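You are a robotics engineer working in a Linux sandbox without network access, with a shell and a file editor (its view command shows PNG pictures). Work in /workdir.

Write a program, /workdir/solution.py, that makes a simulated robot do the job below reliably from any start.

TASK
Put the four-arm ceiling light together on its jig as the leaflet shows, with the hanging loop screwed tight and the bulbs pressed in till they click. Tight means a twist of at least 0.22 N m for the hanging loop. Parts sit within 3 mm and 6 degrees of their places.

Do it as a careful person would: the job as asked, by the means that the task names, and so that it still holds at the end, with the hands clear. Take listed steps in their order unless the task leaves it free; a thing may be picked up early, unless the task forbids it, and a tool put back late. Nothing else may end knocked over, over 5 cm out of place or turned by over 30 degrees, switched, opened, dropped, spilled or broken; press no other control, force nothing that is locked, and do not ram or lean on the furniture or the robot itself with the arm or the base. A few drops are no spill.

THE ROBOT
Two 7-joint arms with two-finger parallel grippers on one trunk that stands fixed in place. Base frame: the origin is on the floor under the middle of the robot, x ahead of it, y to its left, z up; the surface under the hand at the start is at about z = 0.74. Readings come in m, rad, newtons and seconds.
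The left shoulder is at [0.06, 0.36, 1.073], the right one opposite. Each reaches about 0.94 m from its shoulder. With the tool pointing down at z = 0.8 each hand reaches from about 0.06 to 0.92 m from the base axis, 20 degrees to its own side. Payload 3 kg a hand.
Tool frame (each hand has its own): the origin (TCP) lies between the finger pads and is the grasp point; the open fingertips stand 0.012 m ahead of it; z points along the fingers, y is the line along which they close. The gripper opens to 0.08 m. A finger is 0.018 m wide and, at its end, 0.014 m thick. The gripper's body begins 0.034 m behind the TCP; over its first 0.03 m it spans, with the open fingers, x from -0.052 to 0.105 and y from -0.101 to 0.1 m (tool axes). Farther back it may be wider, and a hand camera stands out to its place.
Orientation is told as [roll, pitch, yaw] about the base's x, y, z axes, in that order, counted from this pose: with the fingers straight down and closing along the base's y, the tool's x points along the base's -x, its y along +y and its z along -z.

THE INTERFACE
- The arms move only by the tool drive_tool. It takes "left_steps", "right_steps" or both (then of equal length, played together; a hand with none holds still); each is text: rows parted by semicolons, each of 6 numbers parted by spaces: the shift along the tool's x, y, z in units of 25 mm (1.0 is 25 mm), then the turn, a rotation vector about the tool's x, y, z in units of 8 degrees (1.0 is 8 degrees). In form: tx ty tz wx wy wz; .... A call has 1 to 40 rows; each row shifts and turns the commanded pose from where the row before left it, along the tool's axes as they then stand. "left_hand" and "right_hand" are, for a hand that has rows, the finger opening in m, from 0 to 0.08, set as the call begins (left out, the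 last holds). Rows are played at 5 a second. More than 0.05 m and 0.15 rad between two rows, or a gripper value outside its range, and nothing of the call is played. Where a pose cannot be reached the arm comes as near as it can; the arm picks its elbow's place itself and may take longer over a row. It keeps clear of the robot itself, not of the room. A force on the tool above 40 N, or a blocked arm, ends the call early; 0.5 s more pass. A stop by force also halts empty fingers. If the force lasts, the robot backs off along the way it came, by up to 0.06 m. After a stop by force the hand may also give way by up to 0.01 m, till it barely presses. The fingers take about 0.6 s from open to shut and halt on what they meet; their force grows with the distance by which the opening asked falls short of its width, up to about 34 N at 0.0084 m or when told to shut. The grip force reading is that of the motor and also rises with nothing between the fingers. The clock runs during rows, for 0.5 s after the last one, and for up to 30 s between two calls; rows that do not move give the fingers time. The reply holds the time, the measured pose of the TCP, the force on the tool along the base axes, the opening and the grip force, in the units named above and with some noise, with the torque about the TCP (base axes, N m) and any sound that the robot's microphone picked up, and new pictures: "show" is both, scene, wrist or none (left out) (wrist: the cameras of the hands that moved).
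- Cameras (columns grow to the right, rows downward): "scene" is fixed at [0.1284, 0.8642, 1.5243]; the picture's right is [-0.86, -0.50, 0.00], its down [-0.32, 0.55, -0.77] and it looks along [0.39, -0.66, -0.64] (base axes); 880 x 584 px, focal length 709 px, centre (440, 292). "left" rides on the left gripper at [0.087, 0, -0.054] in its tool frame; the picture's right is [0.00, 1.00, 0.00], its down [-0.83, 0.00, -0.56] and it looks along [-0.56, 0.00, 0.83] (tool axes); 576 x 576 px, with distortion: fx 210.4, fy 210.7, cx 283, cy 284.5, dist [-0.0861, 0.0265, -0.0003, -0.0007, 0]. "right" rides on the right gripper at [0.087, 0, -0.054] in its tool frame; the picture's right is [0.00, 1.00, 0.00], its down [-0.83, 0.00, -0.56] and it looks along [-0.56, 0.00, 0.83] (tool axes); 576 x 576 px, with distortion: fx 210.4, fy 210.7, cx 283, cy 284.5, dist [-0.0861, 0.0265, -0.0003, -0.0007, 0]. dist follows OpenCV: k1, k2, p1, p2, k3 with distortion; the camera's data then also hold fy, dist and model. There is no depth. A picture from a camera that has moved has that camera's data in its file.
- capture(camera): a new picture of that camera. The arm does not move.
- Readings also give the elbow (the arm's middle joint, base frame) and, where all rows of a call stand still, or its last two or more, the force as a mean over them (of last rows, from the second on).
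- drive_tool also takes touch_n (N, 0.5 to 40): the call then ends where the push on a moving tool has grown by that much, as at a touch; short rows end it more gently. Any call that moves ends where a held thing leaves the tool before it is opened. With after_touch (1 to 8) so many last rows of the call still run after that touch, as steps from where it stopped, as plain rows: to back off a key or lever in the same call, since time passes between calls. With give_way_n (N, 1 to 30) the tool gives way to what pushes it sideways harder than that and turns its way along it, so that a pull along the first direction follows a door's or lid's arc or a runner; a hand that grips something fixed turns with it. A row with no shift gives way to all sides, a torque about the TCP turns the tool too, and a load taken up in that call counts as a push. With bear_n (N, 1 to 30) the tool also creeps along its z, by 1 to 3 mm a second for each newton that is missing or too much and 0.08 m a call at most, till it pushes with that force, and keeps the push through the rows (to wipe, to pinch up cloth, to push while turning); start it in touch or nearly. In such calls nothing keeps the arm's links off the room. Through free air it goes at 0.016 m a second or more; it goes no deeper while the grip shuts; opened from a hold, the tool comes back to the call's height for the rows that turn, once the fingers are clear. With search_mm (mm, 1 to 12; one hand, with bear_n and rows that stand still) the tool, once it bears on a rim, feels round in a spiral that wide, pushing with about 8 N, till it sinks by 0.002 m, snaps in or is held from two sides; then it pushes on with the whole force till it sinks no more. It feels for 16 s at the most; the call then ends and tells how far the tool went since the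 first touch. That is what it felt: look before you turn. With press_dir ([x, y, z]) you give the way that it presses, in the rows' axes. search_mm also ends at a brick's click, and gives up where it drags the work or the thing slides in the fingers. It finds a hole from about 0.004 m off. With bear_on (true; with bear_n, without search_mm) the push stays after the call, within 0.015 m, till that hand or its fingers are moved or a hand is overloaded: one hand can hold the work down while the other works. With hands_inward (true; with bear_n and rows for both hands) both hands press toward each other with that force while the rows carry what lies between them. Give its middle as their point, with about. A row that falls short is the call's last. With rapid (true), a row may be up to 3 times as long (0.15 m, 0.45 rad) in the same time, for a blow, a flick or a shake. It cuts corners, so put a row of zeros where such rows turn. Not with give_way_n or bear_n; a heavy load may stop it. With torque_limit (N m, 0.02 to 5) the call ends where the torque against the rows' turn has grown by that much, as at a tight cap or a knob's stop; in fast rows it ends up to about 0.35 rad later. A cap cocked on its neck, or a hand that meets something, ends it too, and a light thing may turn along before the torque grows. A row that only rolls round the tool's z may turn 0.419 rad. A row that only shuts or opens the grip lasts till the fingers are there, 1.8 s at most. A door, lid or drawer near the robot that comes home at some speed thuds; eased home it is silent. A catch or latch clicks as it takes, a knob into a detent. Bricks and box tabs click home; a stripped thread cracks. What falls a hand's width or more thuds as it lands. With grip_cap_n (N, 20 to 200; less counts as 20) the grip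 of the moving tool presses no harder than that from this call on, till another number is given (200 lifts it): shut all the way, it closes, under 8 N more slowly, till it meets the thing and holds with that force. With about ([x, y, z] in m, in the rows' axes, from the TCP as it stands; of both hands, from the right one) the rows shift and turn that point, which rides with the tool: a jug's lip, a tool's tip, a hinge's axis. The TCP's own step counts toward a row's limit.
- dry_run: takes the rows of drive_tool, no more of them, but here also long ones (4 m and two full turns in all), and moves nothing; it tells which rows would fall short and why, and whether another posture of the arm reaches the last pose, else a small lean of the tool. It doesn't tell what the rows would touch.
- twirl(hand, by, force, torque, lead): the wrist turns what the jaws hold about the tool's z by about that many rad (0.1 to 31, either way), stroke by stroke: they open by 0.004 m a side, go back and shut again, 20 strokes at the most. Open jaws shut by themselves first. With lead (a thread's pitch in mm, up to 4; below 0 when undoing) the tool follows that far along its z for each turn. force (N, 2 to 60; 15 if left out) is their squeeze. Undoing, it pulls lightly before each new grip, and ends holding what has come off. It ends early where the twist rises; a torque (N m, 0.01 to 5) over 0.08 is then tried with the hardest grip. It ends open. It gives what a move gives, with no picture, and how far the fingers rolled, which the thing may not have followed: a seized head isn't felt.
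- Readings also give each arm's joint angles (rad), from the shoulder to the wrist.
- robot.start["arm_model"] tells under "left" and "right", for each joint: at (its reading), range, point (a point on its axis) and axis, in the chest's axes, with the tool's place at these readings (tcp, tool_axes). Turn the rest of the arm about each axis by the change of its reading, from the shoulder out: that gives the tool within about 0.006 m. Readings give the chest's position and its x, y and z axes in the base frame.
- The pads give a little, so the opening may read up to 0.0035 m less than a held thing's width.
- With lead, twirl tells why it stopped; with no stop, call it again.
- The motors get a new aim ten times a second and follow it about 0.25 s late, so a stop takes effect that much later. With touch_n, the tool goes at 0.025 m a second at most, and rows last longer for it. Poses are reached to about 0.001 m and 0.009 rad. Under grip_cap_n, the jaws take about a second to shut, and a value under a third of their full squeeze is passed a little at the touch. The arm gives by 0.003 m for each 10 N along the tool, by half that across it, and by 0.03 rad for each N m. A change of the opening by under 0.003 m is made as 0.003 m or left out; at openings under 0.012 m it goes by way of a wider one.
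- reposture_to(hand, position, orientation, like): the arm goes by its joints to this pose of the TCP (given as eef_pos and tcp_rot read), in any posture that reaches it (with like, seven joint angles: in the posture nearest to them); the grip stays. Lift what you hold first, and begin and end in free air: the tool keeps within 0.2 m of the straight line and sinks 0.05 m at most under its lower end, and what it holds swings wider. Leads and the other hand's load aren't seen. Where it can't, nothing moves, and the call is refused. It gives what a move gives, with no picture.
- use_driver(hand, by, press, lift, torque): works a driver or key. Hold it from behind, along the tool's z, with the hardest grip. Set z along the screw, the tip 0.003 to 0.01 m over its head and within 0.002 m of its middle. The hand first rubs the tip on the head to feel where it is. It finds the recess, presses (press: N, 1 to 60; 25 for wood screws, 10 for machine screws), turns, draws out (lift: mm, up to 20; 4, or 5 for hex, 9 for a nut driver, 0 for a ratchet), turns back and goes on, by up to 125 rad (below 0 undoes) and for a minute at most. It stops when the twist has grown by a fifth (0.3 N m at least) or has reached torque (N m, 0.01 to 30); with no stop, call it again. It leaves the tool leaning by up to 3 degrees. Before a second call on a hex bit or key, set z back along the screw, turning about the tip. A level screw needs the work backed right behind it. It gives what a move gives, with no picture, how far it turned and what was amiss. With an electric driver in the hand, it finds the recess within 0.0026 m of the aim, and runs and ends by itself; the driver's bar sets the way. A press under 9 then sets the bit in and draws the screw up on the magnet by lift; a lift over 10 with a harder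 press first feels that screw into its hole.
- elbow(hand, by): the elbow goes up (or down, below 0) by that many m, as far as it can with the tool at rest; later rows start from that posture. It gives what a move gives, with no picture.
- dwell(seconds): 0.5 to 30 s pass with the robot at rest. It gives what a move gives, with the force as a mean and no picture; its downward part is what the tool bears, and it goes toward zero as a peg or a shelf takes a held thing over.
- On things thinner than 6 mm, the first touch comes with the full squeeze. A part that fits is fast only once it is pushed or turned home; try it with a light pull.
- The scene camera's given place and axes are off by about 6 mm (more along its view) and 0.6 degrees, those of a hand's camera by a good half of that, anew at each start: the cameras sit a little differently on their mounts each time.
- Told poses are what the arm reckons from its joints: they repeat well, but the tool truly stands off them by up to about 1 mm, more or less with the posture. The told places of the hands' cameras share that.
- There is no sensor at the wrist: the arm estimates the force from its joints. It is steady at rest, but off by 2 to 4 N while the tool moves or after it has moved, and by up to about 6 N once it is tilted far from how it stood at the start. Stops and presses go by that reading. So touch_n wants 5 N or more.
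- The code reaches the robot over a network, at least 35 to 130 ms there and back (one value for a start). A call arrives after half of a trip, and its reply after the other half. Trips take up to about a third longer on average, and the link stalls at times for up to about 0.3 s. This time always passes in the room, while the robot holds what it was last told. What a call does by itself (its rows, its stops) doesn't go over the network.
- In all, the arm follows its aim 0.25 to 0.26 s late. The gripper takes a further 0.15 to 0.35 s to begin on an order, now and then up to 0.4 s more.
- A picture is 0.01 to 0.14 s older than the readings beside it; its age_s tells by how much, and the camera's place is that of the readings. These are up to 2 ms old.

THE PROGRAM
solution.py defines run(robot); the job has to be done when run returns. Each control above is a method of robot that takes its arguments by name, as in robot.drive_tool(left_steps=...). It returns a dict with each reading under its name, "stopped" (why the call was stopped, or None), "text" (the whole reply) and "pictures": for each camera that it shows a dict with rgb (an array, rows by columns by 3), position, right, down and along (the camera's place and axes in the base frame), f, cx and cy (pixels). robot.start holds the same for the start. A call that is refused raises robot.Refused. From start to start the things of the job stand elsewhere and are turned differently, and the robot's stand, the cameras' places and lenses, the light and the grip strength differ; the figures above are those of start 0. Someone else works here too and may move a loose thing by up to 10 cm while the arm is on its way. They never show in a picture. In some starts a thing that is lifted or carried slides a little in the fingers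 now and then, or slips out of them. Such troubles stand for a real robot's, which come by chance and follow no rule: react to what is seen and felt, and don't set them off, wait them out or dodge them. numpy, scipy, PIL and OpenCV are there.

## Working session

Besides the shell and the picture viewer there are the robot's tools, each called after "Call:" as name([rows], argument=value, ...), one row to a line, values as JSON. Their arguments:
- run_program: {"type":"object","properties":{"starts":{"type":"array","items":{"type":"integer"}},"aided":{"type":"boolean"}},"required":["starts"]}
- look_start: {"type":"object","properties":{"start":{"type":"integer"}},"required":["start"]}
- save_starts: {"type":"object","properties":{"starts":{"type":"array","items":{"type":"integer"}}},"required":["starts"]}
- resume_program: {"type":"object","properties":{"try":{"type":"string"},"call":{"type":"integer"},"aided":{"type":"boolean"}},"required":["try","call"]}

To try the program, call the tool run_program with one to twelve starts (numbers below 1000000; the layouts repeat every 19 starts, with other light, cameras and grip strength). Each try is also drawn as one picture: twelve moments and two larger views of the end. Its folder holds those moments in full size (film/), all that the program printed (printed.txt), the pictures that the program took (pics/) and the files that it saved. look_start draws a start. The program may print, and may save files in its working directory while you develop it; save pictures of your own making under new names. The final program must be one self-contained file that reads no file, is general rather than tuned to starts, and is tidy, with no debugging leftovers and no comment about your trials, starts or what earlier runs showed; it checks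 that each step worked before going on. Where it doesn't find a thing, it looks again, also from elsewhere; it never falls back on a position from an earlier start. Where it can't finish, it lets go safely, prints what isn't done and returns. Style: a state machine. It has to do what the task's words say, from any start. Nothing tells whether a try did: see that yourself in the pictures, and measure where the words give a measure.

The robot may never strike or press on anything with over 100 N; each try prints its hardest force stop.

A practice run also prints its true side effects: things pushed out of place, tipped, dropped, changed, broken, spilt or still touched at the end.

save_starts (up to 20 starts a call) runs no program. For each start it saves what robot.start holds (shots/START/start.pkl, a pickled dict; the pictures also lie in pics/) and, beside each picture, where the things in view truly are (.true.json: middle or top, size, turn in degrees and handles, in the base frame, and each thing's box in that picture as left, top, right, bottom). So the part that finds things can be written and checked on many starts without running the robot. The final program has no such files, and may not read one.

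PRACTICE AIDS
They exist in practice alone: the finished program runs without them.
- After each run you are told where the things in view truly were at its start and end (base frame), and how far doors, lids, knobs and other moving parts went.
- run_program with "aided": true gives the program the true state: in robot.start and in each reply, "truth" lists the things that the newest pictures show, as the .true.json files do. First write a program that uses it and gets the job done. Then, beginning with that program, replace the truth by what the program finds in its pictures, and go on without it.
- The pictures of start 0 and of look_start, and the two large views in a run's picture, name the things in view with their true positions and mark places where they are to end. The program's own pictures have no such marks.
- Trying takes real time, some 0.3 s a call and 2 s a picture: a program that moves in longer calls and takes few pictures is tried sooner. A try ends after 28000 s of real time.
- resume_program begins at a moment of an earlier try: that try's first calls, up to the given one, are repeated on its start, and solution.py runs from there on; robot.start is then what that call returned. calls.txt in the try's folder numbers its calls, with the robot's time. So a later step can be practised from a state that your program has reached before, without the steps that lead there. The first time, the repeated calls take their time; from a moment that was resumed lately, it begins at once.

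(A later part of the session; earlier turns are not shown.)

```bash
cd /workdir; cat src/a_head.py src/c_parts.py src/g_hand.py
```

```text
"""Puts the four-arm ceiling light together on its jig.

Order of the leaflet: arms, column, hanging loop, dishes, candle tubes, bulbs.

The hand cameras are calibrated on the grain of the bench.  Parts are found by
their colour and then measured by fitting their outlines to the pictures, on
the bench and again in the fingers.  Every grasp and move is checked against
what was seen.  A state machine at the end of this file runs the job.

Lengths are in metres, except in the drawings of the parts (millimetres).
A pose is a 4 x 4 matrix in the base frame.
"""
import collections
import enum
import functools
import itertools
import math

import cv2
import numpy as np
from scipy import ndimage
from scipy.optimize import least_squares
from scipy.spatial import ConvexHull, cKDTree
from scipy.spatial.transform import Rotation

MM = 0.001
DEG = math.pi / 180
BENCH = 0.74
X, Y, Z = np.eye(3)
SIDES = ("left", "right")


# ---------------------------------------------------------------- geometry

def unit(v):
    return v / np.maximum(np.linalg.norm(v, axis=-1, keepdims=True), 1e-12)


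def turn(vector):
    """Rotation matrix of a rotation vector."""
    return cv2.Rodrigues(np.asarray(vector, float))[0]


def turn_vector(rotation):
    return Rotation.from_matrix(rotation).as_rotvec()


def pose(position=(0, 0, 0), rotation=np.eye(3)):
    matrix = np.eye(4)
    matrix[:3, :3] = rotation
    matrix[:3, 3] = position
    return matrix


def inverse(matrix):
    back = matrix[:3, :3].T
    return pose(-back @ matrix[:3, 3], back)


def apply(matrix, points):
    return points @ matrix[:3, :3].T + matrix[:3, 3]


def shifted(matrix, by):
    return pose(matrix[:3, 3] + by, matrix[:3, :3])


def turned_about(matrix, vector, pivot):
    rotation = turn(vector)
    return pose(pivot + rotation @ (matrix[:3, 3] - pivot), rotation @ matrix[:3, :3])


def angle_between(a, b):
    return math.atan2(np.linalg.norm(np.cross(a, b)), np.dot(a, b))


def turn_onto(a, b):
    """The shortest rotation vector that takes direction a to direction b."""
    return unit(np.cross(a, b)) * angle_between(a, b)


def wrap(angle):
    return (angle + math.pi) % (2 * math.pi) - math.pi


def heading(v):
    return math.atan2(v[1], v[0])


def level(angle):
    return np.array([math.cos(angle), math.sin(angle), 0.0])


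def tool_rotation(yaw=0.0, pitch=0.0, roll=0.0):
    return turn(Z * yaw) @ turn(Y * pitch) @ turn(X * roll) @ np.diag([-1.0, 1.0, -1.0])


def yaw_of(tool):
    return heading(tool[:3, 1]) - math.pi / 2


def apart(a, b):
    """The distance between two points, seen from above."""
    return np.linalg.norm(a[:2] - b[:2])


# --------------------------------------------------- drawings of the parts

LINE = "line"
BRASS, BLACK, PALE, WOOD = range(4)
QUARTERS = [k * math.pi / 2 for k in range(4)]

JIG = Shape(
    Lathe(BRASS, (0, 25), (38, 25), (38, 58.8, LINE), (3.9, 58.8), (3.9, 155.2, LINE), (0, 155.2)),
    Lathe(WOOD, (0, 0), (46, 0), (46, 25, LINE), (0, 25)),
    *[Block(WOOD, (101, -14, -1), (129, 14, 35), a) for a in QUARTERS],
    *[Block(WOOD, (0, -14, -1), (105, 14, 9), a) for a in QUARTERS],
    cuts=[Block(BRASS, (13.9, -5.1, 48), (38, 5.1, 58.8), a) for a in QUARTERS]
    + [Block(BRASS, (14.2, -4.8, 48.3), (40, 4.8, 60), a) for a in QUARTERS])

RACK = Shape(Block(WOOD, (-45, -45, -1), (45, 45, 15)),
             *[Block(BLACK, (23.5, 23.5, 10), (32.5, 32.5, 15.1), a) for a in QUARTERS])

SLEEVE = Shape(Lathe(WOOD, (19, 0), (28, 0), (28, 144), (25, 150), (20, 150, LINE), (19, 149)),
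               Lathe(BLACK, (0, 0), (19.5, 0), (19.5, 149), (0, 149)))

ARM = Shape(
    Block(BRASS, (-100.5, -4.5, 13.2), (0, 4.5, 24.2)),
    Block(BRASS, (-100.5, -4.5, 0), (-88.6, 4.5, 14)),
    Lathe(BRASS, (0, 0), (10.7, 0, LINE), (6, 6), (8.8, 10), (8.8, 23), (12.9, 26), (12.9, 29, LINE), (0, 29)),
    Lathe(BLACK, (0, 28), (8.45, 28), (8.45, 73.8), (7.3, 75), (6.1, 75, LINE), (5.4, 73.5), (5.4, 63), (0, 63)))

COLUMN = Shape(
    Lathe(BRASS, (4.4, 0), (38, 0), (38, 3, LINE), (14, 11), (8.5, 16), (11.5, 20), (15.8, 32), (16.8, 42),
          (12.5, 56), (8.2, 70), (12, 79), (12, 85, LINE), (4.4, 85, LINE)))

LOOP = Shape(
    Lathe(BRASS, (0, 12), (4.3, 12), (4.3, 0, LINE), (10.45, 0, LINE), (10.45, 13, LINE), (6.5, 18.8), (0, 18.8)),
    Ring(BRASS, 31.7, 13.5, 2.6))

DISH = Shape(
    Lathe(PALE, (9.15, 0, LINE), (18, 0), (28.7, 6), (28.7, 14.3, LINE), (26, 14.3, LINE), (25.5, 8), (17, 4),
          (9.15, 4, LINE)))

TUBE = Shape(Lathe(PALE, (9.4, 0, LINE), (11.75, 0, LINE), (11.75, 41.2, LINE), (9.4, 41.2, LINE)))

BULB = Shape(
    Lathe(PALE, (0, 0), (4.7, 0, LINE), (4.7, 13.5), (0, 13.5)),
    Lathe(PALE, (0, 12.5), (5.4, 12.5), (10.3, 17.5), (12.4, 24), (12.3, 31), (9.7, 43), (5.7, 52), (1.7, 58),
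          (0, 58.5)))

SOCKET_RADIUS = 115 * MM    # from the rod to a socket of the finished light
RACK_TOP = 15 * MM
POST_TOP = 35 * MM          # heights on the jig, over the bench
HUB_TOP = 59 * MM
ROD_TIP = 155 * MM
COLUMN_TOP = 85 * MM        # over its own foot
CUP_TOP = 29 * MM           # heights on an arm, over its foot
DISH_FLOOR = 33 * MM
BULB_FOOT = 64.5 * MM
BULB_TIP = 58.5 * MM        # over its own foot
THREAD = 6.5 * MM           # how far over its seat the loop rests before it is screwed down
PITCH = 1 * MM
# How far over its seat each part enters it.
ENTRY = {ARM: 24 * MM, COLUMN: 96 * MM, LOOP: 4.5 * MM, DISH: 46 * MM, TUBE: 42 * MM, BULB: 10.5 * MM}
# How far over its seat it may be let go: a dish or a tube slides the rest of the way.
LET_GO = {ARM: 5 * MM, COLUMN: 5 * MM, LOOP: 2.5 * MM, DISH: 36 * MM, TUBE: 32 * MM, BULB: 5 * MM}


FINGER = np.array([(12, 9, 0, 14.3), (-6, 9, 0, 14.5), (-7, 9, 7, 15), (-22, 10.3, 14, 26), (-35, 10.5, 13, 26.5)]) * MM


def finger_sections(opening):
    """Corners of the cross-sections of both fingers, tip first, in the tool frame."""
    return np.array([[[(front * half, side * (opening / 2 + y), z)
                       for front, y in ((1, inner), (1, outer), (-1, outer), (-1, inner))]
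                      for z, half, inner, outer in FINGER] for side in (-1, 1)])


# ------------------------------------------------------------------- hands

class Chain:
    """The kinematics of one arm, for many postures at once."""

    def __init__(self, model, chest):
        self.rest, self.limits = np.array(model["at"]), np.array(model["range"])
        self.points, self.axes = np.array(model["point"]) + chest, unit(np.array(model["axis"]))
        self.mirror = -np.sign(self.axes[0, 2])
        self.tool = pose(model["tcp"] + chest, Rotation.from_matrix(np.transpose(model["tool_axes"])).as_matrix())

    def forward(self, angles):
        """Tool poses, and the points and axes of the joints."""
        frames = np.tile(np.eye(4), (len(angles), 1, 1))
        points, axes = [], []
        for point, axis, by in zip(self.points, self.axes, (angles - self.rest).T):
            points.append(frames[:, :3, :3] @ point + frames[:, :3, 3])
            axes.append(frames[:, :3, :3] @ axis)
            joint = np.tile(np.eye(4), (len(angles), 1, 1))
            joint[:, :3, :3] = Rotation.from_rotvec(by[:, None] * axis).as_matrix()
            joint[:, :3, 3] = point - joint[:, :3, :3] @ point
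            frames = frames @ joint
        return frames @ self.tool, np.stack(points, 1), np.stack(axes, 1)

    def solve(self, tools):
        """Postures with the elbow up for tool poses, and how far each stays from the joints' limits."""
        tools = np.reshape(tools, (-1, 4, 4))
        wrists = tools[:, :3, 3] - 0.2 * tools[:, :3, 2] - self.points[0]
        angles = np.tile([0.0, 0.4, 0.0, 2.0, 0.0, 0.9, 0.0], (len(tools), 1))
        angles[:, 0] = -self.mirror * np.arctan2(wrists[:, 1], wrists[:, 0])
        angles[:, 6] = angles[:, 0] + self.mirror * np.arctan2(-tools[:, 0, 1], tools[:, 1, 1])
        for _ in range(22):
            reached, points, axes = self.forward(angles)
            turning = Rotation.from_matrix(tools[:, :3, :3] @ reached[:, :3, :3].transpose(0, 2, 1)).as_rotvec()
            error = np.c_[tools[:, :3, 3] - reached[:, :3, 3], 0.3 * turning]
            slopes = np.concatenate([np.cross(axes, reached[:, None, :3, 3] - points), 0.3 * axes], 2)
            slopes[:, 2] = 0
            step = np.linalg.solve(slopes @ slopes.transpose(0, 2, 1) + 2e-4 * np.eye(7), slopes @ error[..., None])
            angles += np.clip(step[..., 0], -0.4, 0.4)
            angles[:, :6] = np.clip(angles[:, :6], *self.limits[:6].T)
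        middle = self.limits[6].mean()
        angles[:, 6] = middle + wrap(angles[:, 6] - middle)
        leeway = np.minimum(angles - self.limits[:, 0], self.limits[:, 1] - angles)
        leeway[:, [3, 5]] = np.minimum(leeway[:, [3, 5]], angles[:, [3, 5]] - [0.5, 0.1])    # straight elbow, wrist
        return angles, np.where(np.linalg.norm(error, axis=1) < MM, leeway.min(1), -1.0)


def between(start, end, share):
    swing = turn_vector(end[:3, :3] @ start[:3, :3].T)
    return pose(start[:3, 3] + share * (end[:3, 3] - start[:3, 3]), turn(share * swing) @ start[:3, :3])


def stepped(path, stride, swing):
    """The poses along a path, no farther apart than stride and swing."""
    poses = [path[0]]
    for start, end in zip(path, path[1:]):
        change = inverse(start) @ end
        count = max(np.linalg.norm(change[:3, 3]) / stride, np.linalg.norm(turn_vector(change[:3, :3])) / swing)
        count = max(1, math.ceil(count - 1e-6))
        poses += [between(start, end, (k + 1) / count) for k in range(count)]
    return poses


def nearest_on(poses, tool):
    """The pose of a path that lies nearest to the tool."""
    fine = stepped(poses, 0.2 * MM, 1.0)
    return min(fine, key=lambda each: np.linalg.norm((each - tool)[:3, 3]))


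def rows_of(poses):
    changes = [inverse(start) @ end for start, end in zip(poses, poses[1:])]
    rows = [np.r_[c[:3, 3] / (25 * MM), turn_vector(c[:3, :3]) / (8 * DEG)] for c in changes]
    return "; ".join(" ".join(f"{value:.5f}" for value in row) for row in rows)


class Hand:
    """One arm with its gripper and camera."""

    def __init__(self, robot, side):
        self.robot, self.side = robot, side
        self.chain = Chain(robot.start["arm_model"][side], np.array(robot.start["chest position"]))
        self.mount = np.eye(4)
        self.heard_click = False
        self.failures = []      # poses at which it tried in vain to take or place something
        self.way_back = []      # its last route, from the end to the start
        self.outward = 1 if side == "left" else -1
        self.parking = self.mirrored(0.30, 0.60, 1.15)
        self.read(robot.start)
        self.aim = self.tool

    def mirrored(self, x, y, z, yaw=0, pitch=0):
        """A pose that is told for the left hand (in degrees), for this hand."""
        return pose([x, y * self.outward, z], tool_rotation(yaw * DEG * self.outward, pitch * DEG))

    @property
    def parked(self):
        return apart(self.tool[:3, 3], self.parking[:3, 3]) < 0.03

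    @property
    def twisted(self):
        """Whether the shoulder has swung over, which soon brings its joints to their ends."""
        return abs(self.angles[2]) > 1.7

    def read(self, reply):
        def reading(name):
            return np.array(reply[f"{self.side}_{name}"], float)

        roll, pitch, yaw = reading("tcp_rot")
        self.tool = pose(reading("eef_pos"), tool_rotation(yaw, pitch, roll))
        self.angles, self.width = reading("joint angles"), float(reading("width"))
        self.force = reading("mean force" if f"{self.side}_mean force" in reply else "wrist_force")
        self.torque = reading("torque")
        self.reply = reply
        self.heard_click = self.heard_click or "heard: snap" in reply["text"]
        self.stopped = reply["stopped"] or ("out of reach" if "hand out of reach" in reply["text"] else "")
        return reply

    def drive(self, path, stride=0.04, swing=0.13, opening=None, rest=0, **options):
        """Moves through the poses, then rests for some rows.  Tells whether it got to the end."""
        poses = stepped([self.aim, *path], stride, swing)
        poses += poses[-1:] * rest
        if opening is not None:
            options[f"{self.side}_hand"] = float(np.clip(opening, 0, 0.08))
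        for first in range(0, len(poses) - 1, 40):
            self.read(self.robot.drive_tool(**{f"{self.side}_steps": rows_of(poses[first:first + 41])}, **options))
            if self.stopped:
                self.aim = nearest_on(poses, self.tool) if "on the row's line" in self.stopped else self.tool
                return False
        self.aim = poses[-1]
        return True

    def rise(self, by, **options):
        return self.drive([shifted(self.aim, Z * by)], stride=0.012, **options)

    def lower(self, tool, touch=7):
        """Goes slowly to a pose, or till it touches something.  Tells how far above the pose it is."""
        near = between(tool, self.aim, min(8 * MM / max(np.linalg.norm((tool - self.aim)[:3, 3]), MM), 1))
        self.drive(stepped([near, tool], 1.6 * MM, 0.13), stride=0.004, rest=1, touch_n=touch)
        return self.tool[2, 3] - tool[2, 3]

    def grip(self, opening):
        self.drive([], rest=1, opening=opening)

    def spin(self, angle, swing, **options):
        """Turns about the tool's own axis."""
        return self.drive([self.aim @ pose(rotation=turn(Z * angle * k / 3)) for k in (1, 2, 3)], swing=swing, **options)

    def straighten(self):
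        """Takes up the usual posture, if the arm has left it.  The hand must be in free air."""
        (angles,), (leeway,) = self.chain.solve([self.tool])
        if leeway > 0 and np.abs(angles - self.angles).max() > 0.6:
            try:
                self.read(self.robot.reposture_to(hand=self.side, position=self.tool[:3, 3].tolist(), like=angles.tolist(),
                                                  orientation=list(self.reply[f"{self.side}_tcp_rot"])))
            except self.robot.Refused:
                return
            self.aim = self.tool

    def settle(self):
        """Corrects the reckoned aim by where the tool has come to rest in free air."""
        self.aim = pose(self.tool[:3, 3], between(self.aim, self.tool, 0.4)[:3, :3])

    def look(self):
        self.drive([], rest=2, show="wrist")
        self.settle()
        return View(self.reply["pictures"][self.side], self.tool, self.width, self.mount)
```

```bash
cd /workdir; cat src/j_bench.py src/e_fit.py; cat dev/acc2.py; python dev/acc2.py 049
```

```text
# --------------------------------------------------------------- the bench

NAMES = {ARM: "arm", COLUMN: "column", LOOP: "hanging loop", DISH: "dish", TUBE: "candle tube", BULB: "bulb"}
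ORDER = list(NAMES)
WANTED = {JIG: 1, RACK: 1, SLEEVE: 1, ARM: 4, COLUMN: 1, LOOP: 1, DISH: 4, TUBE: 4, BULB: 4}
EASY = 3.0      # a move of this cost is made without looking for a better way
SHOWN = 0.33    # the share of its outline by which a thing is seen to be where it was
HARD = 6.0      # over this cost, neighbours are moved to make room
PERCHES = np.array([level(angle) * 8 * MM for angle in QUARTERS])    # where a loop may hang aslant on the rod
HOOK_OUT = turned_about(np.eye(4), Y * 15 * DEG, Z * 66 * MM)    # an arm whose hook has come down on the hub


class Seat:
    """The place of one part on the light.  It rests on the part of another seat, or on the jig."""

    def __init__(self, jig, shape, offset, under=None):
        self.jig, self.shape, self.offset, self.under = jig, shape, offset, under
        self.part = None
        self.fast = False   # whether its bulb has clicked, or its loop is tight

    @property
    def place(self):
        return self.jig.place @ self.offset

    def turned_like(self, place, other):
        """A place of this seat with the heading of another pose, where the seat leaves that free."""
        return place if self.shape is ARM else pose(place[:3, 3], turn(Z * heading(other[:3, 0])))


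class Bench:
    """All that is known of the bench: fixtures, loose parts and the light so far."""

    def __init__(self, jig):
        self.jig, self.things = jig, [jig]
        self.clutter = self.bare = None
        self.hints = []                 # matches for missing parts that want a closer look
        self.open_to_the_end = set()    # parts that the light will not shut in
        arms = [Seat(self.jig, ARM, pose(level(a) * SOCKET_RADIUS + Z * POST_TOP, turn(Z * a))) for a in QUARTERS]
        column = Seat(self.jig, COLUMN, pose(Z * HUB_TOP))
        self.loop_seat = Seat(self.jig, LOOP, pose(Z * (HUB_TOP + COLUMN_TOP + THREAD)), column)
        self.seats = [*arms, column, self.loop_seat]
        for shape, height in ((DISH, CUP_TOP), (TUBE, DISH_FLOOR), (BULB, BULB_FOOT)):
            self.seats += [Seat(self.jig, shape, arm.offset @ pose(Z * height), arm) for arm in arms]

    def loose(self, *shapes):
        fitted = [seat.part for seat in self.seats]
        return [thing for thing in self.things if thing.shape in (shapes or ORDER) and thing not in fitted]

    def open_seats(self, *shapes):
        return [seat for seat in self.seats if seat.part is None and seat.shape in (shapes or ORDER)]

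    def unclicked(self):
        return [seat for seat in self.seats if seat.shape is BULB and seat.part and not seat.fast]

    def missing(self):
        counts = {shape: count - sum(thing.shape is shape for thing in self.things) for shape, count in WANTED.items()}
        return {shape: count for shape, count in counts.items() if count > 0}

    def missing_parts(self):
        return [shape for shape in self.missing() if shape in ORDER]

    def forget(self, thing):
        self.things.remove(thing)
        for seat in self.seats:
            seat.part = None if seat.part is thing else seat.part

    def support(self, thing, views, ways):
        """Fits a thing to the views, which moves it only if they show it.  None if it is out of their sight."""
        others = around([other for other in self.things if other is not thing], thing.middle)
        in_sight = Outline(thing.shape, thing.place, views, others).levers
        if len(in_sight) < 25:
            return None
        place, support = measure(thing.shape, thing.place, views, ways, others)
        if support > SHOWN:
            thing.place = place
        return support

    def recheck(self, views, things):
        """Forgets those of the things that are no longer where the views should show them, and returns them."""
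        gone = []
        for thing in things:
            near = best_views(views, thing.middle, 3)
            support = self.support(thing, near, thing.rest.ways(thing.place, 2 * MM))
            if support is not None and support < SHOWN:
                gone.append(thing)
        for thing in gone:
            self.forget(thing)
        return gone

    def hook_out(self, thing, views):
        """Whether a part on its seat is an arm that the views show better with its hook on the hub.  If so, it is put there."""
        if thing.shape is not ARM or not self.open_seats(COLUMN):
            return False
        others = around([other for other in self.things if other is not thing], thing.middle)
        starts = [thing.place @ pose(rotation=turn(Z * yaw * DEG)) @ HOOK_OUT for yaw in (-6, 0, 6)]
        fits = [measure(ARM, start, views, TUMBLED[ARM].ways(start, 2.5 * MM, 0.3), others) for start in starts]
        place, support = max(fits, key=lambda fit: fit[1])
        if support < max(Outline(ARM, thing.place, views, others).support(), SHOWN):
            return False
        thing.rest, thing.place = TUMBLED[ARM], place
        return True

    def sits(self, thing, seat, place, views):
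        """Whether the views show a part at its place on a seat.  If so, the seat is taken."""
        ways = shifts(X * 0.6 * MM, Y * 0.6 * MM, Z * 2 * MM) + turns(place[:3, 3], X * DEG, Y * DEG)
        ways += turns(place[:3, 3], Z * (8 if thing.shape is LOOP else 0.5) * DEG)
        thing.rest, thing.place = UPRIGHT[thing.shape], place
        self.open_to_the_end.discard(thing)
        support = self.support(thing, views, ways) or 0.0
        if self.hook_out(thing, views) or support < SHOWN or np.linalg.norm((thing.place - place)[:3, 3]) > 3 * MM:
            return False
        seat.part = thing
        return True

    def update(self, views, low, high):
        """Brings what is known between two corners of the bench up to date.

        A fitted part that is not seen keeps its seat unless it turns up elsewhere."""
        fitted = {seat: seat.part for seat in self.seats if seat.part}
        self.recheck(views, [thing for thing in self.things[1:] if within(thing.middle, low, high)])
        found, hints = find(views, self.missing(), low, high, self.things)
        self.things += found
        for shape in self.missing_parts():
            perches = apply(self.loop_seat.place, LOOP.middle + PERCHES) if shape is LOOP else []
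            while shape in self.missing() and (thing := find_tumbled(views, shape, low, high, self.things, perches)):
                if not thing.sure:
                    hints.append(thing)
                    break
                self.things.append(thing)
        for thing in self.loose():
            if within(thing.middle, low, high):
                self.adopt(thing, views)
        for seat, part in fitted.items():
            if seat.part is None and seat.shape in self.missing():
                seat.part = part
                self.things.append(part)
            if seat.part and self.hook_out(seat.part, best_views(views, seat.part.middle, 3)):
                seat.part = None
        self.hints = sorted(hints + self.hints, key=lambda hint: -hint.score)

    def next_hint(self, searched):
        """Where the likeliest match for a missing part lies that has not been searched yet, or None."""
        spots = [hint.middle for hint in self.hints if hint.shape in self.missing_parts()]
        return next((spot for spot in spots if all(apart(spot, other) > 0.06 for other in searched)), None)

    def trust_hints(self):
        """Takes the best matches for the missing parts, since no look has given better ones."""
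        for hint in self.hints:
            if hint.shape in self.missing_parts() and not any(hint.overlaps(other, 0.3) for other in self.things):
                self.things.append(hint)

    def adopt(self, thing, views):
        """Takes a loose part off the map of clutter, and gives it the seat that it sits on, if any."""
        if self.clutter is not None:
            footprint = np.zeros(self.clutter.shape, np.uint8)
            footprint.reshape(-1)[cells_of(apply(thing.place, thing.shape.points))] = 1
            self.clutter = np.where(cv2.dilate(footprint, disc(6)) > 0, 0, self.clutter)
        for seat in self.open_seats(thing.shape):
            rest, place = thing.rest, thing.place
            if stands(place) and np.linalg.norm((place - seat.place)[:3, 3]) < 0.012:
                if not self.sits(thing, seat, seat.turned_like(seat.place, place), best_views(views, thing.middle, 3)):
                    thing.rest, thing.place = rest, place

    def terrain(self, *without):
        return Terrain(self.clutter, [thing for thing in self.things if thing not in without])

    def terrain_in_turn(self, thing, *without):
        """The terrain round a part once the light has grown up to its step."""
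        steps = ORDER[:ORDER.index(thing.shape) + (WANTED[thing.shape] > 1)]
        grown = self.open_seats(*steps) if steps else []
        return Terrain(self.clutter, [t for t in self.things if t is not thing and t not in without] + grown)

    def aside(self, hands, thing, away_from=None):
        bare = self.bare
        if away_from is not None:
            row, column = np.unravel_index(cells_of(away_from.middle), bare.shape)
            bare = cv2.circle(np.uint8(bare), (int(column), int(row)), round(0.15 / CELL), 0, -1) > 0
        return plan_aside(hands, thing, self.open_seats(thing.shape), self.terrain(thing), self.terrain_in_turn(thing), bare)

    def freeing_move(self, hands, thing, cost):
        """A move that sets aside a neighbour which makes a part hard or impossible to take, or None."""
        near = sorted((other for other in self.loose() if other is not thing and other.set_aside < 2),
                      key=lambda other: np.linalg.norm(other.middle - thing.middle))
        near = [other for other in near if np.linalg.norm(other.middle - thing.middle) < 0.19]
        for gone in [[other] for other in near] + [near] * (len(near) > 1):
            freed = cheapest(takes(hands, thing, self.terrain(thing, *gone))).cost
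            if freed + EASY < cost:
                move = cheapest(self.aside(hands, other, thing) for other in gone)
                if freed + move.cost + 1 < cost:
                    return move
        return None

    def aside_or_freeing(self, hands, thing):
        move = self.aside(hands, thing)
        if move.cost <= HARD:
            return move
        move = cheapest([move, plan_dragging(hands, thing, self.terrain(thing), self.bare)])
        return self.freeing_move(hands, thing, move.cost) or move

    def threatened(self, hands):
        """The parts that the light will shut in, those of its last steps first, each with the cost of taking it then."""
        found = []
        for thing in sorted(self.loose(), key=lambda thing: -ORDER.index(thing.shape)):
            if apart(thing.middle, self.jig.middle) < 0.3 and thing not in self.open_to_the_end:
                gone = self.loose(*ORDER[:ORDER.index(thing.shape)]) if thing.shape is not ARM else []
                later = cheapest(takes(hands, thing, self.terrain_in_turn(thing, *gone))).cost
                if later > EASY:
                    found.append((thing, later))
                else:
                    self.open_to_the_end.add(thing)
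        return found

    def clearing_move(self, hands):
        """A move that takes a part out of the way before the light shuts it in, or None.

        Only the last of them may go straight to its seat, where it could shut in the others."""
        threatened = self.threatened(hands)
        for thing, later in threatened:
            in_turn = thing is threatened[-1][0] and thing.shape is self.open_seats()[0].shape
            move = self.fitting_move(hands, [thing]) if in_turn else self.aside_or_freeing(hands, thing)
            if move.cost < later + 2 * (later > HARD):
                return move
            if later < np.inf:
                self.open_to_the_end.add(thing)
        return None

    def fitting_move(self, hands, parts):
        """The best move that fits one of the parts to the light, or helps to."""
        direct = Move()
        for thing in parts:
            direct = cheapest([direct, plan_fitting(hands, thing, self.open_seats(thing.shape), self.terrain(thing))])
            if direct.cost < EASY / 2:
                break
        if direct.cost < EASY:
            return direct
        relay = cheapest(self.helping_move(hands, thing) for thing in parts if thing.set_aside < 4)
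        return direct if direct.cost < relay.cost + 2 else relay

    def helping_move(self, hands, thing):
        if thing.shape is DISH and flipped(thing.place):
            move = plan_turning_over(hands, thing, self.terrain(thing), self.bare)
            if move.thing:
                return move
        return self.aside_or_freeing(hands, thing)


# ------------------------------------------------- measuring by the outline

def shifts(*vectors):
    """Ways in which a pose may be off: one row (shift, turn about the origin) for each."""
    return [np.r_[v, 0, 0, 0] for v in vectors]


def turns(pivot, *vectors):
    return [np.r_[np.cross(pivot, v), v] for v in vectors]


def moved(matrix, twist):
    pivot = matrix[:3, 3]
    return shifted(turned_about(matrix, twist[3:], pivot), twist[:3] + np.cross(twist[3:], pivot))


class Outline:
    """The lines of a shape in some views, and the edges that the pictures have near them.

    For a carried shape the pose is told in the tool frame."""

    STEP = 0.25     # pixels between the samples across a line

    def __init__(self, shape, place, views, others=(), carried=False):
        self.sights = []
        for view in views:
            carrier = view.tool if carried else np.eye(4)
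            frame = carrier @ place
            away = np.linalg.norm(apply(frame, shape.middle) - view.eye)
            points, tangents = shape.outline(apply(inverse(frame), view.eye), np.clip(away / 110, MM, 3 * MM))
            points, tangents = apply(frame, points), tangents @ frame[:3, :3].T
            seen = view.shows(view.project(points))
            for other, other_place in others:
                back = inverse(other_place)
                seen[seen] = ~other.hides(apply(back, points[seen]), apply(back, view.eye), 0.3 * MM)
            if seen.any():
                points, uv = points[seen], view.project(points[seen])
                along = unit(view.project(points + tangents[seen] * 1e-4) - uv)
                across = along[:, ::-1] * [1, -1]
                gain = np.stack([((view.project(points + axis * 1e-5) - uv) * across).sum(1) / 1e-5
                                 for axis in carrier[:3, :3].T], 1)
                lever = np.c_[gain, np.cross(apply(inverse(carrier), points), gain)]
                self.sights.append((view, uv, along, across, lever))
        self.levers = np.vstack([np.zeros((0, 6))] + [sight[-1] for sight in self.sights])

    def edges(self, reach):
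        """For each sample, the strength (0 to 1) of the edges at each offset, and their exact offsets."""
        ticks = np.arange(-round(reach / self.STEP) - 3, round(reach / self.STEP) + 4) * self.STEP
        strengths, offsets = [], []
        for view, uv, along, across, _ in self.sights:
            spots = uv[:, None] + ticks[:, None] * across[:, None]
            before, middle, after = (sample(view.rgb, spots + k * along[:, None], cv2.INTER_CUBIC).astype(np.float32)
                                     for k in (-0.9, 0, 0.9))
            colour = (before + middle + after) / 3
            rise = np.linalg.norm(colour[:, 4:] - colour[:, :-4], axis=-1)
            slant = np.linalg.norm(after - before, axis=-1)[:, 3:-3] / 1.8
            faint = 4 + 0.07 * colour.mean(-1)[:, 3:-3]
            low, top, high = rise[:, :-2], rise[:, 1:-1], rise[:, 2:]
            peak = (top >= low) & (top > high) & view.shows(spots[:, 3:-3])
            strengths.append(peak * top ** 2 / (top ** 2 + faint ** 2 + 2 * slant ** 2))
            offsets.append(ticks[3:-3] + self.STEP * peak * 0.5 * (low - high) / np.minimum(low + high - 2 * top, -1e-6))
        return np.vstack(strengths), np.vstack(offsets)

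    def best_match(self, ways):
        """The amounts of the given ways of moving that bring most lines onto edges."""
        slopes = self.levers @ ways.T
        reach = float(np.clip(2.2 * np.percentile(np.linalg.norm(slopes, axis=1), 90), 2, 24))
        strength, _ = self.edges(reach)
        rows, middle = np.arange(len(slopes)), strength.shape[1] // 2
        chance = np.random.default_rng(0)
        tries, scatter = np.zeros((1, len(ways))), 1.1
        for width in (max(reach / 6, 1.0), max(reach / 12, 0.8), 0.7, 0.6):
            wide = cv2.GaussianBlur(strength.astype(np.float32), (0, 1), width / self.STEP) * width / self.STEP * 2.5
            wide = np.pad(np.minimum(wide, 1), ((0, 0), (1, 1)))
            tries = np.repeat(tries, 600 // len(tries), 0)
            tries = tries + scatter * chance.standard_normal(tries.shape)
            columns = np.clip(np.rint(tries @ slopes.T / self.STEP) + middle + 1, 0, wide.shape[1] - 1).astype(int)
            scores = wide[rows, columns].mean(1) - 0.006 * (tries ** 2).sum(1)
            tries, scatter = tries[np.argsort(-scores)[:12]], scatter * 0.35
        return tries[0]

    def nearest_edges(self, reach):
        strength, offset = self.edges(reach)
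        chosen = np.arange(len(offset)), (strength * np.exp(-0.5 * (offset / (0.6 * reach)) ** 2)).argmax(1)
        return strength[chosen], offset[chosen]

    def support(self):
        """The share of the lines that lie on an edge."""
        if len(self.levers) < 12:
            return 0.0
        strength, offset = self.nearest_edges(1.5)
        return float(np.mean(strength * np.exp(-0.5 * (offset / 0.7) ** 2)))


def measure(shape, place, views, ways, others=(), carried=False):
    """Fits a pose to the pictures.  Returns it with the share of the outline that agrees."""
    ways, gone = np.array(ways), np.zeros(len(ways))
    for reach in (None, 2.5, 1.5, 1.5):
        outline = Outline(shape, place, views, others, carried)
        if len(outline.levers) < 12:
            return place, 0.0
        if reach is None:
            step = outline.best_match(ways)
        else:
            slopes, step = outline.levers @ ways.T, np.zeros(len(ways))
            strength, offset = outline.nearest_edges(reach)
            for _ in range(6):
                weight = strength / (1 + ((offset - slopes @ step) / (0.3 * reach)) ** 2)
                step = np.linalg.solve(slopes.T @ (slopes * weight[:, None]) + 1.5 * np.eye(len(ways)),
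                                       slopes.T @ (weight * offset) - 1.5 * gone)
        place, gone = moved(place, step @ ways), gone + step
    return place, Outline(shape, place, views, others, carried).support()
import sys,glob,pickle,re,math,numpy as np
np.set_printoptions(precision=1,suppress=True,linewidth=200,sign=' ')
for a in sys.argv[1:]:
  for d in sorted(glob.glob(f'/workdir/runs/{a}*')):
    f=open(d+'/looks.pkl','rb');T={}
    while True:
        try:r=pickle.load(f)
        except EOFError:break
        T[r['call']]=r['truth']
    L=open(d+'/log.txt').read().split('\n')
    first=lambda pat:next((int(l[1:5]) for l in L if re.search(pat,l)),None)
    m=re.search(r'JIG \[ *([-\d.]+) +([-\d.]+)',open(d+'/log.txt').read())
    hub=np.array([round(float(m[1])/50)*50,round((float(m[2])-30)/50)*50+30])/1e3
    marks=[first('MOVE.*COLUMN.*SEAT'),first(r'\] SCREW'),first('MOVE.*DISH.*SEAT'),first('MOVE.*TUBE.*SEAT'),first('MOVE.*BULB.*SEAT'),10**6]
    s=d.split('/')[-1][:3]+' '+d.split('start')[1]
    for c in marks:
        if c is None:continue
        st={}
        for k in sorted(T):
            if k>c+3:break
            for t in T[k]:
                v=np.array(t['centre'][:2])-hub
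                if 'arm' in t['name'] and abs(t['centre'][2]-.812)<.002 and np.linalg.norm(v)<.08:st[int(math.atan2(v[1],v[0])//(math.pi/2))]=(t['yaw']%90)-45
        s+=' | '+' '.join('%2d'%st.get(q,9) for q in (-2,-1,0,1))
    last={}
    for k in sorted(T)[-6:]:
        for t in T[k]:
            v=np.array(t['centre'][:2])-hub;q=int(math.atan2(v[1],v[0])//(math.pi/2));u=np.array([math.cos((q+.5)*math.pi/2),math.sin((q+.5)*math.pi/2)])
            if 'dish' in t['name'] and t['centre'][2]>.8:last[q]=np.linalg.norm(v-.115*u)*1e3
    print(s,'| dish',np.array([last.get(q,0) for q in (-2,-1,0,1)]))
049 128 |  0 -1  0 -1 |  0 -1  0 -1 |  0 -1  0 -2 |  0 -1  0 -1 |  0 -1  0 -1 |  0 -1  0 -2 | dish [ 0.4  1.5  0.8  3. ]
049 129 |  0  0  0  0 |  0  0  0  0 | -1 -1  0  0 | -1  0  0  0 |  0  0  0  0 |  0  0  0  0 | dish [ 0.4  0.8  1.5  1.4]
049 130 |  0  1  0  0 |  0  1  0  0 | -1 -1  0 -1 | -1 -1  0 -1 | -1  0  0 -1 | -1 -1 -1 -1 | dish [ 0.8  0.8  0.8  2.9]
049 131 |  0  0  0  0 |  0  0  0  0 | -1 -1  0 -1 | -1 -1  0 -1 | -1 -1 -1 -1 | -1 -1 -1 -2 | dish [ 1.5  1.5  0.8  3.5]
049 132 |  0  0  0  0 |  0  0  0  0 | -1 -1 -1  0 | -1 -1  0  0 | -1 -1  0  0 | -1  0  0 -1 | dish [ 2.1  0.8  1.   1.5]
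049 133 |  0  0  0  0 |  0  0  0  0 | -1 -1  0 -1 | -1 -1  0 -1 | -1 -1  0  0 |  0  0 -1  0 | dish [ 0.4  0.8  2.1  1.4]
049 134 |  0  0  0  0 |  0  0  0  0 |  0  0  0  0 |  0 -1  0  0 |  0 -1  0  0 |  0 -1  0  0 | dish [ 1.4  1.4  1.   0.8]
049 135 |  0  0  0  0 |  0  0  0  0 |  0  0  0  0 | -1  0  0  0 | -1  0  0  0 |  0  1  0  0 | dish [ 0.8  1.5  0.8  2.1]
049 136 |  0  0  0  0 |  0  0  0  0 |  0  0  0  0 |  0  0  0  0 |  0  0  0  0 | -1  0  0  0 | dish [ 1.5  0.8  1.   1.7]
049 137 |  0  0  0  0 |  0  0  0  0 |  0  0  0 -1 |  0  0 -1 -1 | -1  0 -1  0 |  0  0 -1 -1 | dish [ 0.4  0.8  2.1  3. ]
049 138 |  0  0  0  0 |  0  0  0  0 |  0 -1  0  0 |  0 -1  0  0 |  0 -1  0  0 |  0  0 -1  0 | dish [ 0.8  0.8  3.   0.8]
049 146 |  0  0  0  0 |  0  0  0  0 |  0  0 -1 -1 |  0  0 -1 -1 |  0  0 -1  0 | -1  0  0 -1 | dish [ 0.8  1.4  0.8  1.7]
```

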